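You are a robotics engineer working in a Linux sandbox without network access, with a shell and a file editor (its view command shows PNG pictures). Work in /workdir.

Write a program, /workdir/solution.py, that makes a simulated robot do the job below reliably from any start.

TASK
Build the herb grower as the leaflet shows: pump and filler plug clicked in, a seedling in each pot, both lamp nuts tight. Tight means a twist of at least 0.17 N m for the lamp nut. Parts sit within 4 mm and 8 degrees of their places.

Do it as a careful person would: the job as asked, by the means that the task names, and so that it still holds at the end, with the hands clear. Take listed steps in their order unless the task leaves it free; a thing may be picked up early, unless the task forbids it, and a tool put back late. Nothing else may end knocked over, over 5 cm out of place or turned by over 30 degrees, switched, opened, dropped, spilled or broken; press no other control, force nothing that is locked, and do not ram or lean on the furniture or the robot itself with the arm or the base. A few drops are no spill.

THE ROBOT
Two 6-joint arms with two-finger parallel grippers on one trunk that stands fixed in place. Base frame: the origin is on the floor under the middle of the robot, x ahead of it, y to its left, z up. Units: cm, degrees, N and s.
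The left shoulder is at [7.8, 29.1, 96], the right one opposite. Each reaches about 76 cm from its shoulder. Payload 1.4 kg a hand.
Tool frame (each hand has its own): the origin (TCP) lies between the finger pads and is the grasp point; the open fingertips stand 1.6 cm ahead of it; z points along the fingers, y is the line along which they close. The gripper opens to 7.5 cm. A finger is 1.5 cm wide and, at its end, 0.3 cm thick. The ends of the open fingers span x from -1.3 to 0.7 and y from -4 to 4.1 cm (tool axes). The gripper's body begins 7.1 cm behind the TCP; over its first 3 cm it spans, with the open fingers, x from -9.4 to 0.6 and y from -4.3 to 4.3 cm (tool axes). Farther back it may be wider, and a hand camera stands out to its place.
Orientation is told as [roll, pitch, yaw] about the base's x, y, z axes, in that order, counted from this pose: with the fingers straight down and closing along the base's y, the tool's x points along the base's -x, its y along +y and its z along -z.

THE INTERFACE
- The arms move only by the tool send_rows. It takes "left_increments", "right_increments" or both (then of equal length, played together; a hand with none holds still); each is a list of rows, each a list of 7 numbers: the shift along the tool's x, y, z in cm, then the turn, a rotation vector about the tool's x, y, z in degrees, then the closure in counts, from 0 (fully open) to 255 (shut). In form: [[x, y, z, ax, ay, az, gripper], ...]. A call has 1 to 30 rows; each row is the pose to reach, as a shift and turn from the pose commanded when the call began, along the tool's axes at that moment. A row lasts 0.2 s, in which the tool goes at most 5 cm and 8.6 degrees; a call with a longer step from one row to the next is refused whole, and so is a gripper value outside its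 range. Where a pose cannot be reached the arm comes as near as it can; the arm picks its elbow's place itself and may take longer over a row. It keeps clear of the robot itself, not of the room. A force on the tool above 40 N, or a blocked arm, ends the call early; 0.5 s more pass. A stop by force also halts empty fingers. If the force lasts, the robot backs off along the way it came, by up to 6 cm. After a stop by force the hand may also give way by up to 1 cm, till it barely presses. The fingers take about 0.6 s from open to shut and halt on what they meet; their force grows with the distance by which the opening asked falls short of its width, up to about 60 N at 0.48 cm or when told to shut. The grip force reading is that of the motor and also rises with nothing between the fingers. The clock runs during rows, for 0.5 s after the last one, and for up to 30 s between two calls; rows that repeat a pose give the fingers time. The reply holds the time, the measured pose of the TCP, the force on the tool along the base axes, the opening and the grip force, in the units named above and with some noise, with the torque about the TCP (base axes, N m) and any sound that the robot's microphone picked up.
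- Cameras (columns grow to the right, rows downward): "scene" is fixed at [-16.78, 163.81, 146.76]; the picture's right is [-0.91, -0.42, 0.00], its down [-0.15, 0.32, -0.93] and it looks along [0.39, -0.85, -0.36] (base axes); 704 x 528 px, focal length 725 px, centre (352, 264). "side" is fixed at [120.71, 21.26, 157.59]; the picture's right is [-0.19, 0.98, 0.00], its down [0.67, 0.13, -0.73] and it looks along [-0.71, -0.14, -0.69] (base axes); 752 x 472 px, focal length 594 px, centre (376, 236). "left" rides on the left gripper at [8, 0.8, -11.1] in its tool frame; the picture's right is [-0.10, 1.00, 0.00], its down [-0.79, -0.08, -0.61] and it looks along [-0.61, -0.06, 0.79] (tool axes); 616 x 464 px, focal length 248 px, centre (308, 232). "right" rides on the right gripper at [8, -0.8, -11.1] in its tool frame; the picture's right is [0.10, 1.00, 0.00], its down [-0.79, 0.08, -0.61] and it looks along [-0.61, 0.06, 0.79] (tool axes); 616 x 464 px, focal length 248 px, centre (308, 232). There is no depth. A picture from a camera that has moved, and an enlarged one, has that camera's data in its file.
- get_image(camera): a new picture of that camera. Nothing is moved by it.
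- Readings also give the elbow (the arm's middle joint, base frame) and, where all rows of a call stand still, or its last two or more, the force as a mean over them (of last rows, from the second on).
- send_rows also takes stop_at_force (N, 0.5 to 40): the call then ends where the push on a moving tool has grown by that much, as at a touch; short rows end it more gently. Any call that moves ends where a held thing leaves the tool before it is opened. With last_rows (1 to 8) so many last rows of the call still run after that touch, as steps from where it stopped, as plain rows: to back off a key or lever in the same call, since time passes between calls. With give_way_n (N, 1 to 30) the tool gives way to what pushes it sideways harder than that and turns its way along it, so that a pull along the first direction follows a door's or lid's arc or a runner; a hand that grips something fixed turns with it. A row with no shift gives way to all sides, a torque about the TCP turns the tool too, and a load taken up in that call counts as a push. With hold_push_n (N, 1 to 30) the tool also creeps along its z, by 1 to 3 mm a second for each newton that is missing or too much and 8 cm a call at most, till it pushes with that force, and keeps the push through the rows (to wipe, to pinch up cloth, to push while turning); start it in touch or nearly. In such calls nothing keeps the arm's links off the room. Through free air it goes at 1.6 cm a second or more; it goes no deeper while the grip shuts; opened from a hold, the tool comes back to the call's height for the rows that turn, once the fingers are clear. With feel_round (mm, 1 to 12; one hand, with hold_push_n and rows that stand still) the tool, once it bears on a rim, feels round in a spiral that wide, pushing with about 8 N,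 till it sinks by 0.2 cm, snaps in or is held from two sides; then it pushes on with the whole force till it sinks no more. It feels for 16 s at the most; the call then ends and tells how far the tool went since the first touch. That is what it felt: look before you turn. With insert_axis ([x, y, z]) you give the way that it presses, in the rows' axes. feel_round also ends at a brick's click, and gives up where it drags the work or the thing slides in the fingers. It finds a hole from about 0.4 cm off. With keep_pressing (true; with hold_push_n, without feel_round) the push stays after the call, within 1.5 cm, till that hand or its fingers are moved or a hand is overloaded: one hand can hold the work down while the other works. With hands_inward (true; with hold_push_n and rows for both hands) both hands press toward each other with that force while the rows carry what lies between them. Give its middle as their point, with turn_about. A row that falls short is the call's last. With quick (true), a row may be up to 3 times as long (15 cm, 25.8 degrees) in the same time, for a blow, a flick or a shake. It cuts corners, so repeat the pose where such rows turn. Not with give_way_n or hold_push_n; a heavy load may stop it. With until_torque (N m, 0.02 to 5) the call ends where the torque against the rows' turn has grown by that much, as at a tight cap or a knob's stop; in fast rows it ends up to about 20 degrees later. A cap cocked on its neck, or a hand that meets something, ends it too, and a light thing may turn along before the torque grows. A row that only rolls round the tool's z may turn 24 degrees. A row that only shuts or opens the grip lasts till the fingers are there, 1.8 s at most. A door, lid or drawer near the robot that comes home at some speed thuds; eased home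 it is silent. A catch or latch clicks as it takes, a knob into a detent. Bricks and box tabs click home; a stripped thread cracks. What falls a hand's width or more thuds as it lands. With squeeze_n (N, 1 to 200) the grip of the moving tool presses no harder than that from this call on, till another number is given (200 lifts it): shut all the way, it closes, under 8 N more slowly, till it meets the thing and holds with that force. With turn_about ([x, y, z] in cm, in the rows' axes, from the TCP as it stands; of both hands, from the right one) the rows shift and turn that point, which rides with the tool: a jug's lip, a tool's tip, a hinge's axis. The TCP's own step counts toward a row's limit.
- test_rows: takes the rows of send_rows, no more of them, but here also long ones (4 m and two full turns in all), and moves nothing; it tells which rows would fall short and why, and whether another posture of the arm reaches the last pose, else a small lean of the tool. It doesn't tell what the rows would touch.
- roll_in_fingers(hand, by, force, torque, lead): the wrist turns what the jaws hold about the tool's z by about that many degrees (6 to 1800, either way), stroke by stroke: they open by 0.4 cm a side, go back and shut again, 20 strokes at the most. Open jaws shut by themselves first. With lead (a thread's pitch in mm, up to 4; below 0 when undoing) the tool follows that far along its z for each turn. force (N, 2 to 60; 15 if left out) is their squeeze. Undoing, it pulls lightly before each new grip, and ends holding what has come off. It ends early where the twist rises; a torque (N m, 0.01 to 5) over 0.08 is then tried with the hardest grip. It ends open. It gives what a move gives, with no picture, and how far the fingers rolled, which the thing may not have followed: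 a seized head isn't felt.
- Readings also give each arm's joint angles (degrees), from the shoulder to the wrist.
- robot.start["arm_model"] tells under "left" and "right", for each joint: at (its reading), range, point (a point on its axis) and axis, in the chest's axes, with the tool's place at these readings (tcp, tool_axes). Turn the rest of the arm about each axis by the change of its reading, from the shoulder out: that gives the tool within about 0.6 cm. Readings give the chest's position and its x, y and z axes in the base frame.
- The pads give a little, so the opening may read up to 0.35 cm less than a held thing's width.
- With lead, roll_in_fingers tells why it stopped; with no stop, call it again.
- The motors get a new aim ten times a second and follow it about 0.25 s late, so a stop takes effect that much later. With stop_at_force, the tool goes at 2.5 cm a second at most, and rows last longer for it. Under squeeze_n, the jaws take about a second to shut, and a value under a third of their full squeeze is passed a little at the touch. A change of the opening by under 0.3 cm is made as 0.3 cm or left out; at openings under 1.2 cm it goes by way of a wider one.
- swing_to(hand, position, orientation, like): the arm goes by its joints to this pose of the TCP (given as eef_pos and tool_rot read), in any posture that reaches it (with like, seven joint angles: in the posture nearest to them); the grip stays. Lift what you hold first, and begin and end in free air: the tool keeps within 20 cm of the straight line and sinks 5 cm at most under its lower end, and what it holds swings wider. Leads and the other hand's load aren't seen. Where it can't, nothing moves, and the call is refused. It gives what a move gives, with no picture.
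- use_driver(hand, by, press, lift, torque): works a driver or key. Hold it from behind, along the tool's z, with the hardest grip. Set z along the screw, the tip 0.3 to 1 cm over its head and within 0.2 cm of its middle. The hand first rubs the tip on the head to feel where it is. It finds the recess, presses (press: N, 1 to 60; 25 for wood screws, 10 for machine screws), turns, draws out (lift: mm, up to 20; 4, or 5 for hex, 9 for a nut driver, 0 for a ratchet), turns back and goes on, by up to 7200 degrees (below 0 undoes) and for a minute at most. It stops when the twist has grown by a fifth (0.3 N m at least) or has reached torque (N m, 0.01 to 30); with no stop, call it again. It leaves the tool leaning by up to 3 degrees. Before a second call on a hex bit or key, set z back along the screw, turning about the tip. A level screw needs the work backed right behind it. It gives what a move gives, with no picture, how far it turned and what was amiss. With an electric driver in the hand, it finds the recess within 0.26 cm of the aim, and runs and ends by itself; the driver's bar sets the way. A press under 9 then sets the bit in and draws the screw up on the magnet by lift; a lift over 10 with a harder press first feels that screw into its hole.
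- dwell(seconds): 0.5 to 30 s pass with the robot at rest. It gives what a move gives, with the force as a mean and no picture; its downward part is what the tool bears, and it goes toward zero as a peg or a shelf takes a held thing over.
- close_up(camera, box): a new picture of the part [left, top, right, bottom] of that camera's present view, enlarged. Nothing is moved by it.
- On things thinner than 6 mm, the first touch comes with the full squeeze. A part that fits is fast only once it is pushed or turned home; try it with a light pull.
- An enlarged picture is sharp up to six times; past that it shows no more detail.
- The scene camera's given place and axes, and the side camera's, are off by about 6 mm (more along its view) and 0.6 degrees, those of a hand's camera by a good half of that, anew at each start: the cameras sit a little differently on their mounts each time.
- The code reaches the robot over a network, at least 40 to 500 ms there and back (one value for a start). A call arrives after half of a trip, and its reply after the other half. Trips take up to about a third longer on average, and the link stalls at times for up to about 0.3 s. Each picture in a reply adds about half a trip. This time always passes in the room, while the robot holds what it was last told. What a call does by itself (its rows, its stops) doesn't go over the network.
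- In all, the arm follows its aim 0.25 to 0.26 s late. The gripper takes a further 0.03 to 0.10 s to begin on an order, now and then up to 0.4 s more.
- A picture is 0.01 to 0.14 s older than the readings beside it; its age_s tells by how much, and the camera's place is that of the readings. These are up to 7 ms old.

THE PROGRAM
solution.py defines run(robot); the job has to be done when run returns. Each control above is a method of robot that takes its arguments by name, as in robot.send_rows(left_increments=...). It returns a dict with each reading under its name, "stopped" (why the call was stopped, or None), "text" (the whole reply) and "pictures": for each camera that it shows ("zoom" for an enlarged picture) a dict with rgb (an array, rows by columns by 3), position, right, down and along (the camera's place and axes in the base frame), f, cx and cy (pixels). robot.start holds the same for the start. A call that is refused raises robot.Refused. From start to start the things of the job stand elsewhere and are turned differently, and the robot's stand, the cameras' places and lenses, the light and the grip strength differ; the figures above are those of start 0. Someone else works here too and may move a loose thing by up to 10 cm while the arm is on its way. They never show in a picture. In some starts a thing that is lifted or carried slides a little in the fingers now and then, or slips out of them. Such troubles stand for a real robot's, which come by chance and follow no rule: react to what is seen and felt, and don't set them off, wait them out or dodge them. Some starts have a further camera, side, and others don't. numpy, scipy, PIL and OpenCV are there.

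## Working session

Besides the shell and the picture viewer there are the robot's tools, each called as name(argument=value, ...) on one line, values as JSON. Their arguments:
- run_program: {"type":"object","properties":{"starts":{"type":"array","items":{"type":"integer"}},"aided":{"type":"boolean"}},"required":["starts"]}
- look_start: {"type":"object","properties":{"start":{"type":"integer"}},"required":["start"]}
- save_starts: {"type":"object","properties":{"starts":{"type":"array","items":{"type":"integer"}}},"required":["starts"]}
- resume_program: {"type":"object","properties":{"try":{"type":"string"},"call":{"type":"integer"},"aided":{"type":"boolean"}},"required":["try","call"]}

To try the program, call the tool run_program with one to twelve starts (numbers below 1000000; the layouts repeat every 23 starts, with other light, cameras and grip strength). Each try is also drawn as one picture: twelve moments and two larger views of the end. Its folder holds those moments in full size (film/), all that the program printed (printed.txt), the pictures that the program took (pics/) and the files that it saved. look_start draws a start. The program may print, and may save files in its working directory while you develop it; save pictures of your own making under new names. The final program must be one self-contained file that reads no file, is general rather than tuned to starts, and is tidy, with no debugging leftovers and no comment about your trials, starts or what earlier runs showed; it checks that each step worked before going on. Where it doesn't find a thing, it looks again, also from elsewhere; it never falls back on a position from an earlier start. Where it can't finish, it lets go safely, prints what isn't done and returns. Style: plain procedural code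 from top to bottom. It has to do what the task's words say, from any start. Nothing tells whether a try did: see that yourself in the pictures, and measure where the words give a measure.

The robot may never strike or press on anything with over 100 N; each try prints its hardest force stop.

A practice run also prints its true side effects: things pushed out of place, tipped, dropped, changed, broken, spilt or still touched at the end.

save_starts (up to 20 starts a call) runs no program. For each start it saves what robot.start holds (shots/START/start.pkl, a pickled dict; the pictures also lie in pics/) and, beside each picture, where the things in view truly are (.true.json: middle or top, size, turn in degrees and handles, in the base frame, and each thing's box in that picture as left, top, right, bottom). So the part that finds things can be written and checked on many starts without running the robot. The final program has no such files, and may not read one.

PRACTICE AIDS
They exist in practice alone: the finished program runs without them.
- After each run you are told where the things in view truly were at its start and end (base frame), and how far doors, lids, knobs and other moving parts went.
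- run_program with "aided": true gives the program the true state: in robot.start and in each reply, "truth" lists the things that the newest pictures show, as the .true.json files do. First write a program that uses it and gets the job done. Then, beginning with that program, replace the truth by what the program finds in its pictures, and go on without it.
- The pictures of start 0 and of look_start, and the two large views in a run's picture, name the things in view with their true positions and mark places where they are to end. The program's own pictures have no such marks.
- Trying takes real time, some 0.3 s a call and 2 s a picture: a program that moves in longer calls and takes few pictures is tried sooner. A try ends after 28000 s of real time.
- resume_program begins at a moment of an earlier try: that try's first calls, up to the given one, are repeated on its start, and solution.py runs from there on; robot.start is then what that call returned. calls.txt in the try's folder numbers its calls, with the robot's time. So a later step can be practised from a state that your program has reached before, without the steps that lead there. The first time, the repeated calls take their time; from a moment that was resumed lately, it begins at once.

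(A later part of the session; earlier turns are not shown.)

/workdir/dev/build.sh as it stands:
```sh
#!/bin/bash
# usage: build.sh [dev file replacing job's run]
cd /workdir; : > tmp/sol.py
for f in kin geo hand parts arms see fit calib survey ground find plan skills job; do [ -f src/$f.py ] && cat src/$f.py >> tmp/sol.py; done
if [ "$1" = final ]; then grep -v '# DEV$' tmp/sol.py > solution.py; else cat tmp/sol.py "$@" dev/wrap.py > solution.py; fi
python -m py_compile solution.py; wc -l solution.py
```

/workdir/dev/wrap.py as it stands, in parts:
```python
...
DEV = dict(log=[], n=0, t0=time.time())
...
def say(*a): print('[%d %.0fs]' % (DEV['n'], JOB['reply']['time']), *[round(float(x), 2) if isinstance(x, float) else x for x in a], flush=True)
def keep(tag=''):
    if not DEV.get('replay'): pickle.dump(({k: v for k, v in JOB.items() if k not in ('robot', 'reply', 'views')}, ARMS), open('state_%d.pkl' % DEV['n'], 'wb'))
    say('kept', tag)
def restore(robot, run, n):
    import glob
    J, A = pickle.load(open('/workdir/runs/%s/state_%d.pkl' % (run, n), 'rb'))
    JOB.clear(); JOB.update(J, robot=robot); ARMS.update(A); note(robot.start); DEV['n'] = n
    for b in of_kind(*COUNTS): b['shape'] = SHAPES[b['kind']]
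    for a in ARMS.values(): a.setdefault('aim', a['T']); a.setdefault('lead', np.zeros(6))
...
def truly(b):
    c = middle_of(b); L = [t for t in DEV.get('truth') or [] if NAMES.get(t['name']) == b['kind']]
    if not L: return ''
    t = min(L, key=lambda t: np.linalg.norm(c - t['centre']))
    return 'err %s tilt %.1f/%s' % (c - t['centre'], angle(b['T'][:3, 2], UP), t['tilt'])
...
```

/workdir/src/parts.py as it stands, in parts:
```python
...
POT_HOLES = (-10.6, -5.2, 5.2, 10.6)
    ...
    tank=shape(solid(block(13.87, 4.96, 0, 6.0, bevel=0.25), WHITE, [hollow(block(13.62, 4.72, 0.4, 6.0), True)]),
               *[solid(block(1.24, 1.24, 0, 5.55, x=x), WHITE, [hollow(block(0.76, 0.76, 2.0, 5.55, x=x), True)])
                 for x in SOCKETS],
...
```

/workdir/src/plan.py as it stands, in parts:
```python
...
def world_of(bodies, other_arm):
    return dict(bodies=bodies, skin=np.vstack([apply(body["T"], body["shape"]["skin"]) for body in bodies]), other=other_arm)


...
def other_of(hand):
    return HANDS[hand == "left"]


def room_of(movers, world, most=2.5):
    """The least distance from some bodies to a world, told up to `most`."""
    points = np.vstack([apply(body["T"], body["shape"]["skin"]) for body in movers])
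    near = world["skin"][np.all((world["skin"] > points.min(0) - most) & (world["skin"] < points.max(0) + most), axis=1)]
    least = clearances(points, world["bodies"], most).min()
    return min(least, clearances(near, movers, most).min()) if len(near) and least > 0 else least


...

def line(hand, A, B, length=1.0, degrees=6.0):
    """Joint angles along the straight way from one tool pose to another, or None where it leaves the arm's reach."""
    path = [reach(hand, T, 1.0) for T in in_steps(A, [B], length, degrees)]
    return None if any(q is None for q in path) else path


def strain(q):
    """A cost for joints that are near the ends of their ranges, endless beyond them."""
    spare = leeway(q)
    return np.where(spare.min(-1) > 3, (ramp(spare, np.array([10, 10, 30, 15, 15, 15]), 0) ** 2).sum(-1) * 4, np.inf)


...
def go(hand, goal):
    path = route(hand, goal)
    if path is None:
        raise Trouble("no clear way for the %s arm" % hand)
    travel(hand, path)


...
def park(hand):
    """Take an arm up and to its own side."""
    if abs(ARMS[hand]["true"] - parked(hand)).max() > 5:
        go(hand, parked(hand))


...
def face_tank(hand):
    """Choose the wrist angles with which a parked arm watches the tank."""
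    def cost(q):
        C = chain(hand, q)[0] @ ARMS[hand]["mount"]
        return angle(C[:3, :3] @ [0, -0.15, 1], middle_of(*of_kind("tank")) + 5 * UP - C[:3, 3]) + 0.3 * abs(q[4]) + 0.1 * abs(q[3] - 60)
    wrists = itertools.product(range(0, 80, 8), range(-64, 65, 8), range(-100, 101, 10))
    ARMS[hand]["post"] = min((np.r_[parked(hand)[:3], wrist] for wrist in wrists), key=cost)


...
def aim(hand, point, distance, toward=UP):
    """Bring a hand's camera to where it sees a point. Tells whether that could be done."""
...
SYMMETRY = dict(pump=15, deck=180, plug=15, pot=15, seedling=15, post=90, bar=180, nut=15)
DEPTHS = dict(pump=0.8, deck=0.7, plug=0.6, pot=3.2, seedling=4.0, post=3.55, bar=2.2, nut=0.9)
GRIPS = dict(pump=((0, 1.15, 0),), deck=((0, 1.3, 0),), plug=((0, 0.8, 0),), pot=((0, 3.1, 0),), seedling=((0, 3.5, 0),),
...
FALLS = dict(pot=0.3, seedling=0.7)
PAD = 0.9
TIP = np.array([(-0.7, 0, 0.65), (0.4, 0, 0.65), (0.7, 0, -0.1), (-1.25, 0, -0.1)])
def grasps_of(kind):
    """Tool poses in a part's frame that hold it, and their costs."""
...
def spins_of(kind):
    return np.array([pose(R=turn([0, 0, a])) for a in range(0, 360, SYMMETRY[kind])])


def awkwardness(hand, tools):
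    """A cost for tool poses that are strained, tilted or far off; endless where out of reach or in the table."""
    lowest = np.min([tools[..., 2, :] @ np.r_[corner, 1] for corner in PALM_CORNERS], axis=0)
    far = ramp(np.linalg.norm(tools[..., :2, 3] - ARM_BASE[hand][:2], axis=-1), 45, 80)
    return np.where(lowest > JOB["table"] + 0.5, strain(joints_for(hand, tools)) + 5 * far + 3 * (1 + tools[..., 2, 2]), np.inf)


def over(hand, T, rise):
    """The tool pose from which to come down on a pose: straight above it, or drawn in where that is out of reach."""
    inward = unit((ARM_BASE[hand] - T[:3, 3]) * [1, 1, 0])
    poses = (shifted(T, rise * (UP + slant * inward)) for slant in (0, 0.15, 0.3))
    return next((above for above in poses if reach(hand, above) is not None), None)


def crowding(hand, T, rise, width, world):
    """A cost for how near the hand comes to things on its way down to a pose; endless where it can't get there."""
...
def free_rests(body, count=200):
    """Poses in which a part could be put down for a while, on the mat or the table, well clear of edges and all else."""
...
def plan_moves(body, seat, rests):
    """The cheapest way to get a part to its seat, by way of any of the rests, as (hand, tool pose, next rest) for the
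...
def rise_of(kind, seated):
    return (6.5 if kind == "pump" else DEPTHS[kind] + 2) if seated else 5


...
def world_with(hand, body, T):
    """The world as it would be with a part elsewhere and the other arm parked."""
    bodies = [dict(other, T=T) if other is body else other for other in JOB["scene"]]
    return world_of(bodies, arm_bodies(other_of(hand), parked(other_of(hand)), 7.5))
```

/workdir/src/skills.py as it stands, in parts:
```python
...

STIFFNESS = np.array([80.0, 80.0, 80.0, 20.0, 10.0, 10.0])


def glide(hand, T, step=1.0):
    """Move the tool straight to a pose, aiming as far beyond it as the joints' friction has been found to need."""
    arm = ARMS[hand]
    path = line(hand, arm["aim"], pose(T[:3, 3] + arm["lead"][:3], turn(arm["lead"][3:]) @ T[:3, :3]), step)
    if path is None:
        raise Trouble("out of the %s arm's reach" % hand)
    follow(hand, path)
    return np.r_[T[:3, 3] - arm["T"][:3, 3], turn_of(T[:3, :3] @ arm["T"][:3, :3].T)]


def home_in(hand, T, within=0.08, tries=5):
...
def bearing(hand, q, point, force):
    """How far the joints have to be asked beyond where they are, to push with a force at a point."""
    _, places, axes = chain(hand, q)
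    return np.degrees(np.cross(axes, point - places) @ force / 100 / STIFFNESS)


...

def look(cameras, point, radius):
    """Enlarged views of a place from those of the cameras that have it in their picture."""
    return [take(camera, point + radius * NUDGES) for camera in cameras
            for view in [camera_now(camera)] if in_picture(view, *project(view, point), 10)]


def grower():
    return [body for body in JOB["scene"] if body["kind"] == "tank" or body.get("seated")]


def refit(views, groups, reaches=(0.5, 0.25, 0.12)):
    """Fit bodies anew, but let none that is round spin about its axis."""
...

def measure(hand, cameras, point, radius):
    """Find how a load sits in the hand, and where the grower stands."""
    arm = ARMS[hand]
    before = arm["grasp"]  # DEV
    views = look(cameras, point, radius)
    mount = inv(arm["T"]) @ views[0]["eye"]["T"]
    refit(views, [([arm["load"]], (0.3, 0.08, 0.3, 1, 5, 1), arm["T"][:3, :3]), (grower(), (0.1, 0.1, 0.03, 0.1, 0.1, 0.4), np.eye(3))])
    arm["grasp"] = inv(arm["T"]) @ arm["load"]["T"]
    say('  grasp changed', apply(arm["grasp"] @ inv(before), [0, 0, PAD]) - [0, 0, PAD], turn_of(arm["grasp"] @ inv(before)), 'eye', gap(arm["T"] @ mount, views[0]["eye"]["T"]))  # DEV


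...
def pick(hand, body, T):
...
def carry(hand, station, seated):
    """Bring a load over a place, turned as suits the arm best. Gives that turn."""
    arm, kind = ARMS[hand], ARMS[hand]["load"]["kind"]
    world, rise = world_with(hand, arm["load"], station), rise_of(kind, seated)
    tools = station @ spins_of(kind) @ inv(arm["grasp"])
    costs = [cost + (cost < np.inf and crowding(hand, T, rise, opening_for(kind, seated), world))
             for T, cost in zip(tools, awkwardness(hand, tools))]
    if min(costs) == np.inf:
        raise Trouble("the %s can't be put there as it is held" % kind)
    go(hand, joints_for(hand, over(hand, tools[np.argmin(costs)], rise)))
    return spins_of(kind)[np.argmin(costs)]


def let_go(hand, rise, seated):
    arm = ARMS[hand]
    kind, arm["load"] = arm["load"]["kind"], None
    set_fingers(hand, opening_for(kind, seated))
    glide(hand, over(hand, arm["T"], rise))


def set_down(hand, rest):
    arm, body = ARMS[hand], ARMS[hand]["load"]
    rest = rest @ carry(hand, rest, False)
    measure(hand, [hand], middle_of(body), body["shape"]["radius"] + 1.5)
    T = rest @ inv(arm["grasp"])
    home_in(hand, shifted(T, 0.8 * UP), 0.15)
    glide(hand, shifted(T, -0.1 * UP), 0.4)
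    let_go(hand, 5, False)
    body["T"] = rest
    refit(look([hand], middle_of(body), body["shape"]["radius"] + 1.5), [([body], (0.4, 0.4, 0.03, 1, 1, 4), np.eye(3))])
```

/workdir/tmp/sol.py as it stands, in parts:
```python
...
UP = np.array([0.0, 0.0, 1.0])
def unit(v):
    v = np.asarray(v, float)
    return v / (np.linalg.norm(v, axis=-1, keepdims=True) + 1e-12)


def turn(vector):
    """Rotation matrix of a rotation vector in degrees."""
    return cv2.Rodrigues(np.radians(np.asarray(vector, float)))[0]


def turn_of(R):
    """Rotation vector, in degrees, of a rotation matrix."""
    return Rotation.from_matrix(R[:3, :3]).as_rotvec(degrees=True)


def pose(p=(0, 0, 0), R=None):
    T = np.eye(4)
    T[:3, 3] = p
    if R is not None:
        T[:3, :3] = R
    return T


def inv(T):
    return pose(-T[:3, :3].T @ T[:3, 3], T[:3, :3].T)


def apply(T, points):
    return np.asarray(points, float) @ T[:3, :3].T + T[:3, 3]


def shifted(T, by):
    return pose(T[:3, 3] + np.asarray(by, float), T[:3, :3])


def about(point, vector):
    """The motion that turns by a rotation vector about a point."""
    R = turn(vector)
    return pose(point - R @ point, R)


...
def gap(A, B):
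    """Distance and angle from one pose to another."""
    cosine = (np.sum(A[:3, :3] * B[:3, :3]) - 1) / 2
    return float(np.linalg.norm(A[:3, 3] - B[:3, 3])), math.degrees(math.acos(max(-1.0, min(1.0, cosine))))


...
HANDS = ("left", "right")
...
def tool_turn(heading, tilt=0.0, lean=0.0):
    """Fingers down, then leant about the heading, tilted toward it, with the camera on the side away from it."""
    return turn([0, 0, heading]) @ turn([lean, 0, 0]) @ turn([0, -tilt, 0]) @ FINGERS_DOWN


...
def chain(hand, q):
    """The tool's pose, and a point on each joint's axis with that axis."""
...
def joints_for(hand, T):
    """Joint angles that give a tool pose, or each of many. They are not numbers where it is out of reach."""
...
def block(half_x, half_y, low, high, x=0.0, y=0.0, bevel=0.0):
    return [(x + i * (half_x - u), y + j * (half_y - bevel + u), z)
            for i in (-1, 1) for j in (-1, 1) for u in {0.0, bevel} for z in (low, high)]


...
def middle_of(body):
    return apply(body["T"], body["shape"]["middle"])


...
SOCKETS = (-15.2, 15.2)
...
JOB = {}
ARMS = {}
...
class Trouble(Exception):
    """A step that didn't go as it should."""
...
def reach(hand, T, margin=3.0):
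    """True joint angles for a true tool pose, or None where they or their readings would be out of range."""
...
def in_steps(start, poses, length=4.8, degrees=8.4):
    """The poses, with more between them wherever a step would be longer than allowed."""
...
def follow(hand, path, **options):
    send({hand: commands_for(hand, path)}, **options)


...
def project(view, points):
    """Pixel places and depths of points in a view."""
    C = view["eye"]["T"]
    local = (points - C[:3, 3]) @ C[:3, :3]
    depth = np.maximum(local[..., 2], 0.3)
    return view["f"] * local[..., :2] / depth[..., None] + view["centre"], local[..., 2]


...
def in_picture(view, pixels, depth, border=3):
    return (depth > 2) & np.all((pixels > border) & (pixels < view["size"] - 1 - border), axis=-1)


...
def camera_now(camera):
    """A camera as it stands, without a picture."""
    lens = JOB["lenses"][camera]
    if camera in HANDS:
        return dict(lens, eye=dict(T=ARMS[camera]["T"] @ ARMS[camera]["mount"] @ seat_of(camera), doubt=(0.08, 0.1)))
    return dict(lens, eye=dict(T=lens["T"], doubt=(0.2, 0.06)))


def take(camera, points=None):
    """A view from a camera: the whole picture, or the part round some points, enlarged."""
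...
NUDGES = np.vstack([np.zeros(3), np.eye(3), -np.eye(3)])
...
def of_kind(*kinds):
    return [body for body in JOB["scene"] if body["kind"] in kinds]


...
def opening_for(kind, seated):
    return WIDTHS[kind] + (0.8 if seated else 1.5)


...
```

View /workdir/tmp/g.png

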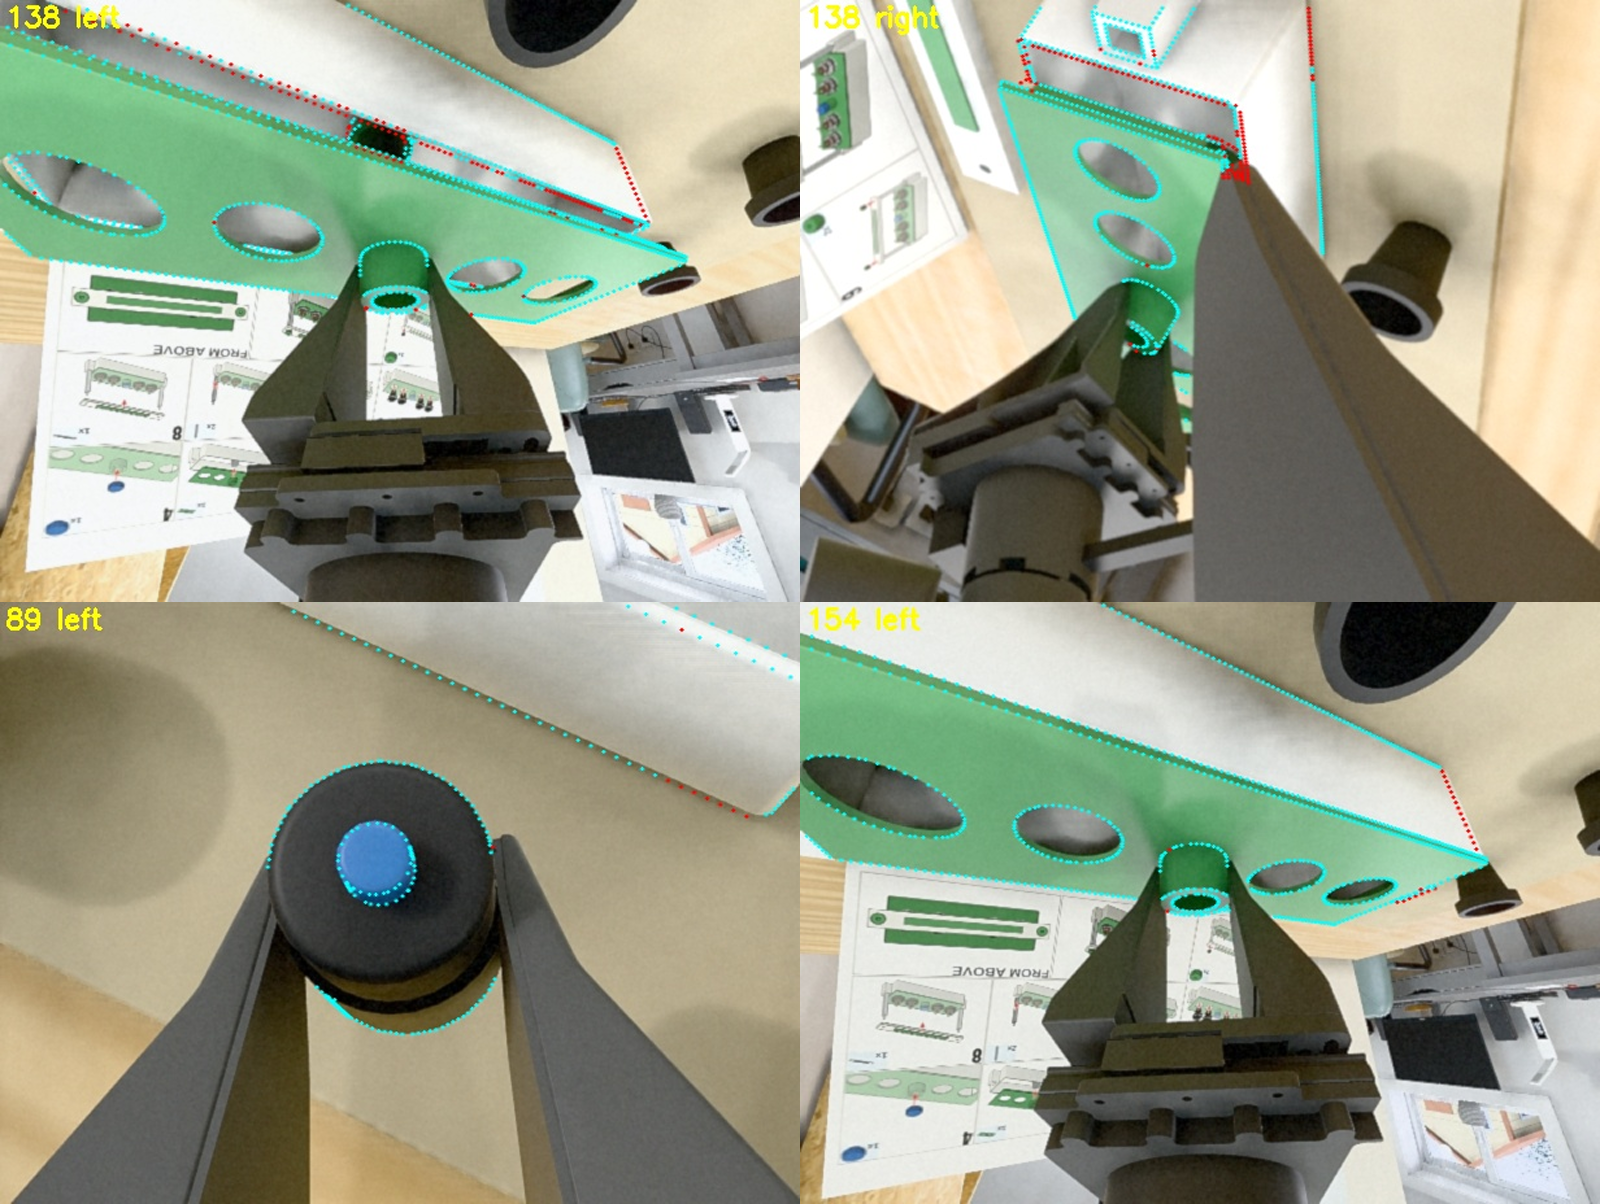

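```bash
cd /workdir && python - <<'EOF'
s=open('src/plan.py').read()
s=s.replace("C[:3, :3] @ [0, -0.15, 1]","C[:3, :3] @ [0, -0.35, 1]")
s=s.replace("itertools.product(range(0, 80, 8), range(-64, 65, 8)","itertools.product(range(0, 81, 8), range(-64, 65, 8)")
open('src/plan.py','w').write(s)
s=open('src/skills.py').read()
s=s.replace('''STIFFNESS = np.array([80.0, 80.0, 80.0, 20.0, 10.0, 10.0])


def glide(hand, T, step=1.0):
    """Move the tool straight to a pose, aiming as far beyond it as the joints' friction has been found to need."""
    arm = ARMS[hand]
    path = line(hand, arm["aim"], pose(T[:3, 3] + arm["lead"][:3], turn(arm["lead"][3:]) @ T[:3, :3]), step)
    if path is None:
        raise Trouble("out of the %s arm's reach" % hand)
    follow(hand, path)
    return np.r_[T[:3, 3] - arm["T"][:3, 3], turn_of(T[:3, :3] @ arm["T"][:3, :3].T)]
''','''# The joints' stiffness in N m a radian, and the angles by which their friction can hold them off their aim.
STIFFNESS = np.array([80.0, 80.0, 80.0, 10.0, 10.0, 10.0])
STICKING = np.array([0.3, 0.3, 0.5, 0.7, 0.7, 0.6])


def led(hand, T):
    """The pose to aim at: as far beyond the one wanted as the joints' friction has been found to need."""
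    lead = ARMS[hand]["lead"]
    return pose(T[:3, 3] + lead[:3], turn(lead[3:]) @ T[:3, :3])


def miss_of(hand, T):
    return np.r_[T[:3, 3] - ARMS[hand]["T"][:3, 3], turn_of(T @ inv(ARMS[hand]["T"]))]


def glide(hand, T, step=1.0):
    follow(hand, path_through(hand, in_steps(ARMS[hand]["aim"], [led(hand, T)], step, 6)))
    return miss_of(hand, T)
''')
s+='''

def dip(hand, poses):
    """Rise to the first of some poses and come down through the rest, each joint from the same side every time."""
    path = path_through(hand, [led(hand, T) for T in poses])
    wound = path[0] + np.where(path[0] > path[-1] - 0.02, STICKING, -STICKING)
    follow(hand, [wound, wound] + path)
    miss = miss_of(hand, poses[-1])
    return miss


def find_mouth(hand, key, host, mouth, turned, sink=0.8):
    """Tap a point of the load round the mouth of its seat, a point of the host, and yield each time it drops in.

    `turned` gives the load's rotation for each height of that point over the mouth."""
    arm, body = ARMS[hand], ARMS[hand]["load"]

    def poses(heights, aside):
        return [pose(apply(host["T"], mouth) + aside + h * UP, turned(h)) @ pose(-key) @ inv(arm["grasp"]) for h in heights]
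    rim = 0.0
    for count in range(28):
        if count % 4 == 0:
            for _ in range(3):
                before = arm["grasp"]
                arm["lead"] += dip(hand, poses([1.6, 1.2, 0.9, 0.7, 0.55, 0.4], 0)) * [1, 1, 0, 1, 1, 1]
                measure(hand, [hand, other_of(hand)], np.vstack([apply(host["T"], mouth), arm["T"][:3, 3]]), host)
                if max(np.divide(gap(before @ pose(key), arm["grasp"] @ pose(key)), (0.3, 2.5))) < 1:
                    break
        aside = 0.045 * math.sqrt(count) * (count % 4 > 0) * turn([0, 0, 137.5 * count])[0]
        wanted = poses(np.r_[1.0, 0.7, 0.45, 0.25, 0.1, -0.05, -0.2, -0.5, -sink], aside)
        miss = dip(hand, wanted)
        landed = apply(body["T"], key) - apply(host["T"], mouth)
        say(' peck', count, aside[:2], 'landed', landed, 'miss', miss, arm["force"], truly(body))  # DEV
        if landed[2] < rim - 0.25:
            yield
        else:
            arm["lead"][:2] += 0.8 * (aside - landed)[:2]
        rim = landed[2]
    raise Trouble("the %s doesn't go into its seat" % body["kind"])


def press(hand, T, point, force, rows=4):
    """Bear straight down on a point from a tool pose, then ease off. Tells whether something was heard to click."""
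    q, = path_through(hand, [T])
    beyond = bearing(hand, q, point, -force * UP)
    follow(hand, [q + share * beyond for share in np.r_[np.linspace(0.3, 1, rows), 1, 1, 0.5, 0.5 / force]])
    say(' pressed', force, miss_of(hand, T), ARMS[hand]["force"])  # DEV
    return any(sound in JOB["reply"]["text"] for sound in ("snap", "click"))


def swing_bar(bar):
    """Draw one end of the bar nearer with the fingertips, till it lies so that a hand can take it."""
    plans = []
    turns = np.array([pose(R=tool_turn(heading, tilt)) for heading in range(-90, 91, 10) for tilt in range(20, 56, 5)])
    grasps, costs = grasps_of("bar")
    others = [body for body in JOB["scene"] if body is not bar and body["kind"] not in ("table", "mat")]
    for end in (-1, 1):
        spot, pivot = apply(bar["T"], [(14.3 * end, 0, 1.28), (-7 * end, 0, 0)])
        way = np.sign(np.cross(spot - pivot, -spot)[2])
        for swing in range(4, 29, 2):
            motion = about(pivot, way * swing * UP)
            if room_of([dict(bar, T=motion @ bar["T"])], world_of(others, [])) < 0.4:
                break
            ease = min((awkwardness(hand, motion @ bar["T"] @ spins_of("bar") @ grasps[:, None]) + costs[:, None]).min() for hand in HANDS)
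            for hand in HANDS:
                tools = np.array([pose(place) @ turns @ pose(-TIP[1] - PAD * UP) for place in (spot, apply(motion, spot))])
                cost = awkwardness(hand, tools).sum(0)
                plans.append((min(ease, 40) + cost.min() / 2 - swing / 2, hand, tools[:, cost.argmin()], motion))
    for cost, hand, (A, B), motion in sorted(plans, key=lambda plan: plan[0]):
        world = world_with(hand, bar, shifted(bar["T"], -UP))
        if cost + sum(crowding(hand, T, 4, 0, world) for T in (A, B)) < np.inf:
            break
    else:
        raise Trouble("the bar can't be drawn nearer")
    say('swing', cost, hand, A[:3, 3], B[:3, 3], turn_of(motion), joints_for(hand, A))  # DEV
    park(other_of(hand))
    ARMS[hand]["counts"] = 250
    go(hand, joints_for(hand, over(hand, A, 4)))
    home_in(hand, shifted(A, 0.6 * UP), 0.2)
    force = 4 * unit(B[:3, 3] - A[:3, 3]) - 7 * UP
    path = path_through(hand, [A] + in_steps(A, [B], 0.7))
    pushes = [-3 * UP, -7 * UP, -7 * UP] + [force] * len(path) + [-3 * UP]
    follow(hand, [q + bearing(hand, q, chain(hand, q)[0][:3, 3], push) for q, push in zip(path[:1] * 3 + path + path[-1:], pushes)])
    say('pulled', miss_of(hand, B), ARMS[hand]["force"])  # DEV
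    glide(hand, over(hand, B, 4))
    bar["T"] = motion @ bar["T"]
    refit([take(hand)], [([bar], (1.5, 1.5, 0.03, 0.1, 0.1, 6), np.eye(3))], (2.5, 1.5, 0.8, 0.4, 0.2))
'''
s=s.replace('''def look(cameras, point, radius):
    """Enlarged views of a place from those of the cameras that have it in their picture."""
    return [take(camera, point + radius * NUDGES) for camera in cameras
            for view in [camera_now(camera)] if in_picture(view, *project(view, point), 10)]
''','''def look(cameras, points, margin):
    """Enlarged views of some points and what is round them, from those of the cameras that have any in their picture."""
    return [take(camera, np.vstack([points + margin * nudge for nudge in NUDGES])) for camera in cameras
            for view in [camera_now(camera)] if in_picture(view, *project(view, points), 10).any()]
''')
s=s.replace('''def measure(hand, cameras, point, radius):''','''def measure(hand, cameras, points, host=None):''')
s=s.replace('''    views = look(cameras, point, radius)
''','''    views = look(cameras, points, 12 if arm["load"]["kind"] == "deck" else 4)
''')
s=s.replace('''    refit(views, [([arm["load"]], (0.3, 0.08, 0.3, 1, 5, 1), arm["T"][:3, :3]), (grower(), (0.1, 0.1, 0.03, 0.1, 0.1, 0.4), np.eye(3))])
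''','''    posts = [body for body in grower() if body["kind"] == "post"]
    refit(views, [([arm["load"]], (0.3, 0.08, 0.3, 1, 5, 1), arm["T"][:3, :3]),
                  ([body for body in grower() if body["kind"] != "post"], (0.1, 0.1, 0.03, 0.02, 0.02, 0.4), np.eye(3))] +
          [([post], (0.2, 0.2, 0.05, 1, 1, 1), np.eye(3)) for post in posts])
''')
s=s.replace('''    measure(hand, [hand], middle_of(body), body["shape"]["radius"] + 1.5)''','''    measure(hand, [hand], apply(body["T"], body["shape"]["points"]))''')
open('src/skills.py','w').write(s)
s=open('src/plan.py').read()
a=s.index('def line('); b=s.index('def strain')
s=s[:a]+'''def path_through(hand, poses):
    path = [reach(hand, T, 0.5) for T in poses]
    if any(q is None for q in path):
        raise Trouble("a pose is out of the %s arm's reach" % hand)
    return path


'''+s[b:]
open('src/plan.py','w').write(s)
EOF
cat > dev/x1.py <<'EOF'

def bring(body, seat):
    for _ in range(5):
        p = plan_moves(body, of_kind('tank')[0]['T'] @ seat, [])
        if not p or p[3] > 32: p = plan_moves(body, of_kind('tank')[0]['T'] @ seat, free_rests(body))
        if not p:
            swing_bar(body); keep('swung'); continue
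        hand, T, rest, _ = p
        pick(hand, body, T)
        if rest is None: return hand
        set_down(hand, rest)
def insert(hand, seat):
    arm = ARMS[hand]; body = arm['load']; kind = body['kind']; tank = of_kind('tank')[0]
    seat = seat @ carry(hand, tank['T'] @ seat, True)
    keep('over ' + kind)
    measure(hand, [hand, other_of(hand)], apply(body['T'], body['shape']['points']))
    for _ in find_mouth(hand, np.zeros(3), tank, seat[:3, 3] + DEPTHS[kind] * UP, lambda h: (tank['T'] @ seat)[:3, :3]):
        T = shifted(arm['T'], ((tank['T'] @ seat)[2, 3] - body['T'][2, 3]) * UP)
        say('down', glide(hand, T, 0.4), arm['force'])
        say('down', glide(hand, shifted(T, -2 * UP), 0.4), arm['force'])
        press(hand, arm['T'], body['T'][:3, 3], 10)
        say('seat', apply(inv(tank['T']), body['T'][:3, 3]))
        break
    let_go(hand, rise_of(kind, True), True)
    refit(look([hand, other_of(hand)], apply(body['T'], body['shape']['points']), 1.5), [([body], (0.2, 0.2, 0.5, 2, 2, 2), np.eye(3))])
    say('seat', apply(inv(tank['T']), body['T'][:3, 3]))
    body['seated'] = True; keep(kind)
EOF
cat > dev/x2.py <<'EOF'
def run(robot):
    restore(robot, '014_start0', 190)
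    for h in HANDS: face_tank(h)
    tank = of_kind('tank')[0]; tank['T'] = pose([52.05, 12.55, 74.9], turn(turn_of(tank['T']) * UP))
    of_kind('deck')[0]['T'] = tank['T'] @ pose([0, 0, 5.3])
    for x, body in zip(SOCKETS, sorted(of_kind('post'), key=lambda b: apply(inv(tank['T']), middle_of(b))[0])):
        seat = pose([x, 0, 2.0]); insert(bring(body, seat), seat)
    bar = of_kind('bar')[0]; seat = pose([0, 0, 16.95])
    hand = bring(bar, seat); keep('bar held')
EOF
dev/build.sh dev/x1.py dev/x2.py
```

```text
1732 solution.py
```

resume_program(try="014_start0", call=190, aided=true)

```text
start 0: the program ran to its end; ended at 388 s after 44 calls; force stops 0; side effects: hg post1 is still touched; picture: runs/017_start0/film.png
truly, at the start (base frame, cm): grower tank middle [52.0, 12.5, 77.9], turned -90.0 degrees; pot deck middle [64.5, 39.5, 76.4], turned -90.0 degrees; grow pot middle [42.3, 58.2, 75.8], turned 177.0 degrees; seedling plug middle [41.0, -22.0, 78.2], turned -85.0 degrees; grow pot middle [54.0, 43.0, 77.0], turned -90.0 degrees; seedling plug middle [46.2, -14.8, 78.2], turned -53.0 degrees; grow pot middle [43.6, 36.9, 77.0], turned -158.0 degrees; seedling plug middle [37.6, -27.7, 77.3], turned -103.0 degrees; grow pot middle [42.2, 14.3, 77.0], turned -91.0 degrees; seedling plug middle [66.8, -31.1, 77.3], turned -44.0 degrees; lamp post middle [60.6, -17.5, 76.4], turned -90.0 degrees; lamp post middle [60.6, -24.0, 76.4], turned -90.0 degrees; lamp bar middle [66.8, 5.0, 75.7], turned -90.0 degrees; water pump middle [48.1, 51.5, 76.2], turned -147.0 degrees; filler plug middle [37.0, 44.8, 74.9], turned 141.0 degrees; lamp nut middle [57.6, -10.5, 75.5], turned -115.0 degrees
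truly, at the end (base frame, cm): grower tank middle [52.0, 12.5, 77.9], turned -90.0 degrees; pot deck middle [52.0, 12.5, 81.7], turned -90.0 degrees; grow pot middle [42.3, 58.2, 75.8], turned 177.0 degrees; seedling plug middle [41.0, -22.0, 78.2], turned -85.0 degrees; grow pot middle [54.0, 43.0, 77.0], turned -90.0 degrees; seedling plug middle [46.2, -14.8, 78.2], turned -53.0 degrees; grow pot middle [43.6, 36.9, 77.0], turned -158.0 degrees; seedling plug middle [37.6, -27.7, 77.3], turned -103.0 degrees; grow pot middle [42.2, 14.3, 77.0], turned -91.0 degrees; seedling plug middle [66.8, -31.1, 77.3], turned -44.0 degrees; lamp post middle [60.6, -17.5, 76.4], turned -90.0 degrees; lamp post middle [52.1, -2.9, 85.9], turned -90.0 degrees; lamp bar middle [66.8, 5.0, 75.7], turned -90.0 degrees; water pump middle [52.0, 12.5, 78.0], turned -76.0 degrees; filler plug middle [52.0, 12.5, 83.6], turned -167.0 degrees; lamp nut middle [57.6, -10.5, 75.5], turned -115.0 degrees
Traceback (most recent call last):
  File "solution.py", line 1728, in run
    try: _run(_Proxy(robot))
         ~~~~^^^^^^^^^^^^^^^
  File "solution.py", line 1673, in run
    seat = pose([x, 0, 2.0]); insert(bring(body, seat), seat)
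                                     ~~~~~^^^^^^^^^^^^
  File "solution.py", line 1646, in bring
    swing_bar(body); keep('swung'); continue
    ~~~~~~~~~^^^^^^
  File "solution.py", line 1599, in swing_bar
    raise Trouble("the bar can't be drawn nearer")
<run_path>.Trouble: the bar can't be drawn nearer

real 116 s, cpu 11 s
```

```bash
cd /workdir && grep -v '  home' runs/017_start0/log.txt | cut -c1-230
```

```text
   plan post 39.7 60 
      r 0 [ 52.01 -23.92  76.31] tilt 89 th 115 c3.4 [ 7. 65. 52. 38. -3. -6.] 
      r 112 [ 38.46 -39.28  74.66] tilt 90 th 115 c2.4 [-11.  39. 107.  11.   9.  20.] 
      r 112 [ 38.46 -39.28  74.66] tilt 90 th 80 c2.3 [-7. 72. 44. 73. -3. 17.] 
      r 1 [52.07 -2.65 76.9 ] tilt 0 th 80 c7.6 [ 43.  37. 120. -54. -42.  -9.]
[193 331s]   refit post n255 m1.00 err [ 0.05 -0.01 -0.08] tilt 90.2/90 |
[200 338s]    fingers 1.32 59.7 [ 1.57 -0.04  0.56]
[201 339s]    fingers 1.32 60.4 [0.99 0.4  0.98]
[204 344s]   refit post n177 m0.96 err [ 0.12  0.1  -0.19] tilt 90.2/91 | tank n31 m0.72 err [0.05 0.05 0.  ] tilt 0.0/0 |
[204 344s]   grasp changed [-0.04  0.    0.1 ] [-0.65 -0.63  0.53] eye (0.017127683314518548, 0.027099264776773102)
[207 348s]    fingers 2.82 0.0 [ 0.31 -0.16 -0.04]
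[209 349s]   refit post n259 m0.97 err [ 0.07  0.14 -0.05] tilt 90.5/90 |
   plan post 22.2 26 
      r 0 [ 38.35 -39.14  74.73] tilt 90 th 80 c2.7 [-7. 73. 42. 75. -2. 17.] 
      r 1 [52.07 -2.65 76.9 ] tilt 0 th 80 c7.6 [ 43.  37. 120. -54. -42.  -9.]
[211 352s]   refit post n298 m0.96 err [-0.06  0.1  -0.05] tilt 90.0/90 |
[215 356s]    fingers 1.32 60.1 [-0.45  0.53  0.37]
[216 357s]    fingers 1.32 60.0 [-1.14  0.54  0.27]
[218 364s] kept over post
[220 364s]   refit post n456 m0.84 err [ 0.03 -0.02  0.02] tilt 1.0/1 | tank n60 m0.75 err [0.09 0.08 0.01] tilt 0.0/0 |
[220 364s]   grasp changed [ 0.15 -0.02 -0.02] [-0.48  0.19 -0.25] eye (0.058198768993307996, 0.02146064810392548)
[223 367s]   refit post n473 m0.84 err [0.11 0.04 0.02] tilt 0.7/1 | tank n67 m0.66 err [0.1  0.1  0.01] tilt 0.0/0 |
[223 367s]   grasp changed [ 0.   -0.02  0.03] [-0.12  0.02  0.07] eye (0.05184604016829333, 0.0200084458944661)
[224 370s]  peck 0 [0. 0.] landed [ 0.17 -0.02 -0.17] miss [-0.04  0.06 -0.62 -0.27  0.64  0.55] [-4.4 -1.3  6.3] err [ 0.17 -0.06 -0.13] tilt 0.7/1
[225 373s]  peck 1 [-0.03 -0.03] landed [ 0.35  0.33 -0.04] miss [-0.11 -0.13 -0.72 -1.26  1.42  0.36] [-1.4 -0.2  3.2] err [ 0.14 -0.06 -0.11] tilt 1.9/2
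[226 376s]  peck 2 [0.01 0.06] landed [-0.06  0.2  -0.03] miss [ 0.26  0.06 -0.75 -1.06  1.05  0.04] [-0.3 -0.3  1.6] err [ 0.09  0.04 -0.09] tilt 1.5/1
[227 379s]  peck 3 [ 0.05 -0.06] landed [-0.03 -0.14 -0.48] miss [ 0.2   0.25 -0.31 -0.91  0.62  0.19] [-0.3  0.9  1.7] err [ 0.07  0.02 -0.04] tilt 1.1/1
[228 381s] down [ 0.12  0.15 -0.66 -1.17  0.86 -0.08] [-0.3  1.5  2. ]
[229 382s] down [ 0.09  0.03 -2.21 -1.2   3.16  0.62] [-4.3 -0.5  6.7]
[230 385s]  pressed 10 [ 0.13 -0.03  0.    0.25  0.01 -0.2 ] [-0.1 -0.4  1.1]
[230 385s] seat [-15.17  -0.35   2.3 ]
[231 386s]    fingers 2.1 0.0 [-0.33 -0.12  0.26]
[234 388s]   refit post n440 m0.84 err [-0.09  0.12 -0.06] tilt 1.8/2 |
[234 388s] seat [-15.11   0.06   2.35]
[234 388s] kept post
Traceback (most recent call last):
  File "solution.py", line 1728, in run
    try: _run(_Proxy(robot))
         ~~~~^^^^^^^^^^^^^^^
  File "solution.py", line 1673, in run
    seat = pose([x, 0, 2.0]); insert(bring(body, seat), seat)
                                     ~~~~~^^^^^^^^^^^^
  File "solution.py", line 1646, in bring
    swing_bar(body); keep('swung'); continue
    ~~~~~~~~~^^^^^^
  File "solution.py", line 1599, in swing_bar
    raise Trouble("the bar can't be drawn nearer")
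<run_path>.Trouble: the bar can't be drawn nearer
```

```bash
cd /workdir && python - <<'EOF'
s=open('src/parts.py').read()
s=s.replace("block(0.76, 0.76, 2.0, 5.55","block(0.76, 0.76, 2.4, 5.55")
open('src/parts.py','w').write(s)
s=open('src/plan.py').read()
s=s.replace("post=3.55","post=3.15")
open('src/plan.py','w').write(s)
s=open('src/skills.py').read()
s=s.replace("[wound, wound] + path","[wound] * 3 + path")
s=s.replace("np.r_[1.0, 0.7, 0.45, 0.25, 0.1, -0.05, -0.2, -0.5, -sink]","np.r_[1.2, 0.8, 0.5, 0.25, 0.05, -0.1, -0.25, -0.45, -sink]")
open('src/skills.py','w').write(s)
EOF
sed -i 's/(\x27post\x27,x,2)/(\x27post\x27,x,2.4)/; s/16.95/17.35/; s/18.23/18.63/' dev/t17.py
cat >> dev/x1.py <<'EOF'
def drop_in(hand, seat):
    arm = ARMS[hand]; body = arm['load']; kind = body['kind']; tank = of_kind('tank')[0]
    seat = seat @ carry(hand, shifted(tank['T'] @ seat, FALLS[kind] * UP), True)
    measure(hand, [hand, other_of(hand)], np.vstack([(tank['T'] @ seat)[:3, 3] + DEPTHS[kind] * UP, arm['T'][:3, 3]]))
    T = tank['T'] @ seat @ inv(arm['grasp'])
    home_in(hand, shifted(T, (DEPTHS[kind] + 0.3) * UP), 0.15)
    say('down', glide(hand, shifted(T, FALLS[kind] * UP), 0.5), arm['force'])
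    let_go(hand, rise_of(kind, True), True)
    body['T'] = tank['T'] @ seat
    refit(look([hand, other_of(hand)], apply(body['T'], body['shape']['points']), 1.5), [([body], (0.2, 0.2, 0.5, 2, 2, 2), np.eye(3))])
    say('seat', apply(inv(tank['T']), body['T'][:3, 3]))
    body['seated'] = True; keep(kind)
EOF
cat > dev/x2.py <<'EOF'
def run(robot):
    restore(robot, '017_start0', 234)
    tank = of_kind('tank')[0]
    for kind, z in (('pot', 3.15), ('seedling', 3.45)):
        for x, body in zip(POT_HOLES, sorted(of_kind(kind), key=lambda b: apply(inv(tank['T']), middle_of(b))[0])):
            seat = pose([x, 0, z]); drop_in(bring(body, seat), seat)
    body = [b for b in of_kind('post') if not b.get('seated')][0]
    seat = pose([15.2, 0, 2.4]); insert(bring(body, seat), seat)
    bar = of_kind('bar')[0]; seat = pose([0, 0, 17.35])
    hand = bring(bar, seat); keep('bar held')
EOF
dev/build.sh dev/x1.py dev/x2.py
```

```text
1745 solution.py
```

resume_program(try="017_start0", call=234, aided=true)

```text
start 0: the program ran to its end; ended at 407 s after 9 calls; force stops 0; side effects: hg pot3 is still touched; picture: runs/018_start0/film.png
truly, at the start (base frame, cm): grower tank middle [52.0, 12.5, 77.9], turned -90.0 degrees; pot deck middle [64.5, 39.5, 76.4], turned -90.0 degrees; grow pot middle [42.3, 58.2, 75.8], turned 177.0 degrees; seedling plug middle [41.0, -22.0, 78.2], turned -85.0 degrees; grow pot middle [54.0, 43.0, 77.0], turned -90.0 degrees; seedling plug middle [46.2, -14.8, 78.2], turned -53.0 degrees; grow pot middle [43.6, 36.9, 77.0], turned -158.0 degrees; seedling plug middle [37.6, -27.7, 77.3], turned -103.0 degrees; grow pot middle [42.2, 14.3, 77.0], turned -91.0 degrees; seedling plug middle [66.8, -31.1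, 77.3], turned -44.0 degrees; lamp post middle [60.6, -17.5, 76.4], turned -90.0 degrees; lamp post middle [60.6, -24.0, 76.4], turned -90.0 degrees; lamp bar middle [66.8, 5.0, 75.7], turned -90.0 degrees; water pump middle [48.1, 51.5, 76.2], turned -147.0 degrees; filler plug middle [37.0, 44.8, 74.9], turned 141.0 degrees; lamp nut middle [57.6, -10.5, 75.5], turned -115.0 degrees
truly, at the end (base frame, cm): grower tank middle [52.0, 12.5, 77.9], turned -90.0 degrees; pot deck middle [52.0, 12.5, 81.7], turned -90.0 degrees; grow pot middle [42.3, 58.2, 75.8], turned 177.0 degrees; seedling plug middle [41.0, -22.0, 78.2], turned -85.0 degrees; grow pot middle [54.0, 43.0, 77.0], turned -90.0 degrees; seedling plug middle [46.2, -14.8, 78.2], turned -53.0 degrees; grow pot middle [43.6, 36.9, 77.0], turned -158.0 degrees; seedling plug middle [37.6, -27.7, 77.3], turned -103.0 degrees; grow pot middle [42.2, 14.3, 81.6], turned -91.0 degrees; seedling plug middle [66.8, -31.1, 77.3], turned -44.0 degrees; lamp post middle [60.6, -17.5, 76.4], turned -90.0 degrees; lamp post middle [52.1, -2.7, 85.9], turned -90.0 degrees; lamp bar middle [66.8, 5.0, 75.7], turned -90.0 degrees; filler plug middle [52.0, 12.5, 83.6], turned -167.0 degrees; lamp nut middle [57.6, -10.5, 75.5], turned -115.0 degrees; lamp nut middle [39.7, -8.2, 75.5], turned 44.0 degrees
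Traceback (most recent call last):
  File "solution.py", line 1741, in run
    try: _run(_Proxy(robot))
         ~~~~^^^^^^^^^^^^^^^
  File "solution.py", line 1684, in run
    seat = pose([x, 0, z]); drop_in(bring(body, seat), seat)
                            ~~~~~~~^^^^^^^^^^^^^^^^^^^^^^^^^
  File "solution.py", line 1669, in drop_in
    seat = seat @ carry(hand, shifted(tank['T'] @ seat, FALLS[kind] * UP), True)
                  ~~~~~^^^^^^^^^^^^^^^^^^^^^^^^^^^^^^^^^^^^^^^^^^^^^^^^^^^^^^^^^
  File "solution.py", line 1504, in carry
    raise Trouble("the %s can't be put there as it is held" % kind)
<run_path>.Trouble: the pot can't be put there as it is held

real 27 s, cpu 3 s
```

```bash
cd /workdir && grep -v '  home\|^      [lr] \|grasp chan' runs/018_start0/log.txt | cut -c1-200
```

```text
   plan pot 20.4 101 
[237 398s]   refit pot n226 m1.00 err [0.04 0.01 0.01] tilt 0.5/0 |
[241 404s]    fingers 4.47 12.1 [-0.3   0.01  0.2 ]
[242 405s]    fingers 4.47 12.1 [-0.17 -0.34  0.17]
Traceback (most recent call last):
  File "solution.py", line 1741, in run
    try: _run(_Proxy(robot))
         ~~~~^^^^^^^^^^^^^^^
  File "solution.py", line 1684, in run
    seat = pose([x, 0, z]); drop_in(bring(body, seat), seat)
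                            ~~~~~~~^^^^^^^^^^^^^^^^^^^^^^^^^
  File "solution.py", line 1669, in drop_in
    seat = seat @ carry(hand, shifted(tank['T'] @ seat, FALLS[kind] * UP), True)
                  ~~~~~^^^^^^^^^^^^^^^^^^^^^^^^^^^^^^^^^^^^^^^^^^^^^^^^^^^^^^^^^
  File "solution.py", line 1504, in carry
    raise Trouble("the %s can't be put there as it is held" % kind)
<run_path>.Trouble: the pot can't be put there as it is held
```

```bash
cd /workdir && python - <<'EOF'
s=open('src/skills.py').read()
s=s.replace("crowding(hand, T, rise, opening_for(kind, seated), world))\n","crowding(hand, shifted(T, 0.4 * UP), rise - 0.4, opening_for(kind, seated) - 0.3, world))\n")
open('src/skills.py','w').write(s)
EOF
dev/build.sh dev/x1.py dev/x2.py
```

```text
1745 solution.py
```

resume_program(try="017_start0", call=234, aided=true)

```text
start 0: the program ran to its end; ended at 628 s after 147 calls; force stops 0; side effects: hg plug1 is still touched; picture: runs/019_start0/film.png
truly, at the start (base frame, cm): grower tank middle [52.0, 12.5, 77.9], turned -90.0 degrees; pot deck middle [64.5, 39.5, 76.4], turned -90.0 degrees; grow pot middle [42.3, 58.2, 75.8], turned 177.0 degrees; seedling plug middle [41.0, -22.0, 78.2], turned -85.0 degrees; grow pot middle [54.0, 43.0, 77.0], turned -90.0 degrees; seedling plug middle [46.2, -14.8, 78.2], turned -53.0 degrees; grow pot middle [43.6, 36.9, 77.0], turned -158.0 degrees; seedling plug middle [37.6, -27.7, 77.3], turned -103.0 degrees; grow pot middle [42.2, 14.3, 77.0], turned -91.0 degrees; seedling plug middle [66.8, -31.1, 77.3], turned -44.0 degrees; lamp post middle [60.6, -17.5, 76.4], turned -90.0 degrees; lamp post middle [60.6, -24.0, 76.4], turned -90.0 degrees; lamp bar middle [66.8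, 5.0, 75.7], turned -90.0 degrees; water pump middle [48.1, 51.5, 76.2], turned -147.0 degrees; filler plug middle [37.0, 44.8, 74.9], turned 141.0 degrees; lamp nut middle [57.6, -10.5, 75.5], turned -115.0 degrees
truly, at the end (base frame, cm): grower tank middle [52.0, 12.5, 77.9], turned -90.0 degrees; pot deck middle [52.0, 12.4, 81.7], turned -90.0 degrees; grow pot middle [52.0, 23.0, 80.2], turned 90.0 degrees; seedling plug middle [49.6, -18.7, 78.6], turned -25.0 degrees; grow pot middle [49.7, -18.8, 77.0], turned 19.0 degrees; seedling plug middle [45.8, -15.8, 80.9], turned -27.0 degrees; grow pot middle [52.1, 7.2, 80.2], turned 18.0 degrees; seedling plug middle [52.1, 7.1, 81.8], turned -93.0 degrees; grow pot middle [52.0, 1.9, 80.2], turned 120.0 degrees; seedling plug middle [52.0, 1.9, 81.8], turned -22.0 degrees; lamp post middle [60.6, -17.5, 76.4], turned -90.0 degrees; lamp post middle [52.0, -2.7, 85.9], turned -90.0 degrees; lamp bar middle [66.8, 5.0, 75.7], turned -90.0 degrees; filler plug middle [52.0, 12.4, 83.6], turned -167.0 degrees; lamp nut middle [57.6, -10.5, 75.5], turned -115.0 degrees; lamp nut middle [39.7, -8.2, 75.5], turned 44.0 degrees
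Traceback (most recent call last):
  File "solution.py", line 1741, in run
    try: _run(_Proxy(robot))
         ~~~~^^^^^^^^^^^^^^^
  File "solution.py", line 1684, in run
    seat = pose([x, 0, z]); drop_in(bring(body, seat), seat)
                            ~~~~~~~^^^^^^^^^^^^^^^^^^^^^^^^^
  File "solution.py", line 1669, in drop_in
    seat = seat @ carry(hand, shifted(tank['T'] @ seat, FALLS[kind] * UP), True)
                  ~~~~~^^^^^^^^^^^^^^^^^^^^^^^^^^^^^^^^^^^^^^^^^^^^^^^^^^^^^^^^^
  File "solution.py", line 1504, in carry
    raise Trouble("the %s can't be put there as it is held" % kind)
<run_path>.Trouble: the seedling can't be put there as it is held

real 324 s, cpu 26 s
```

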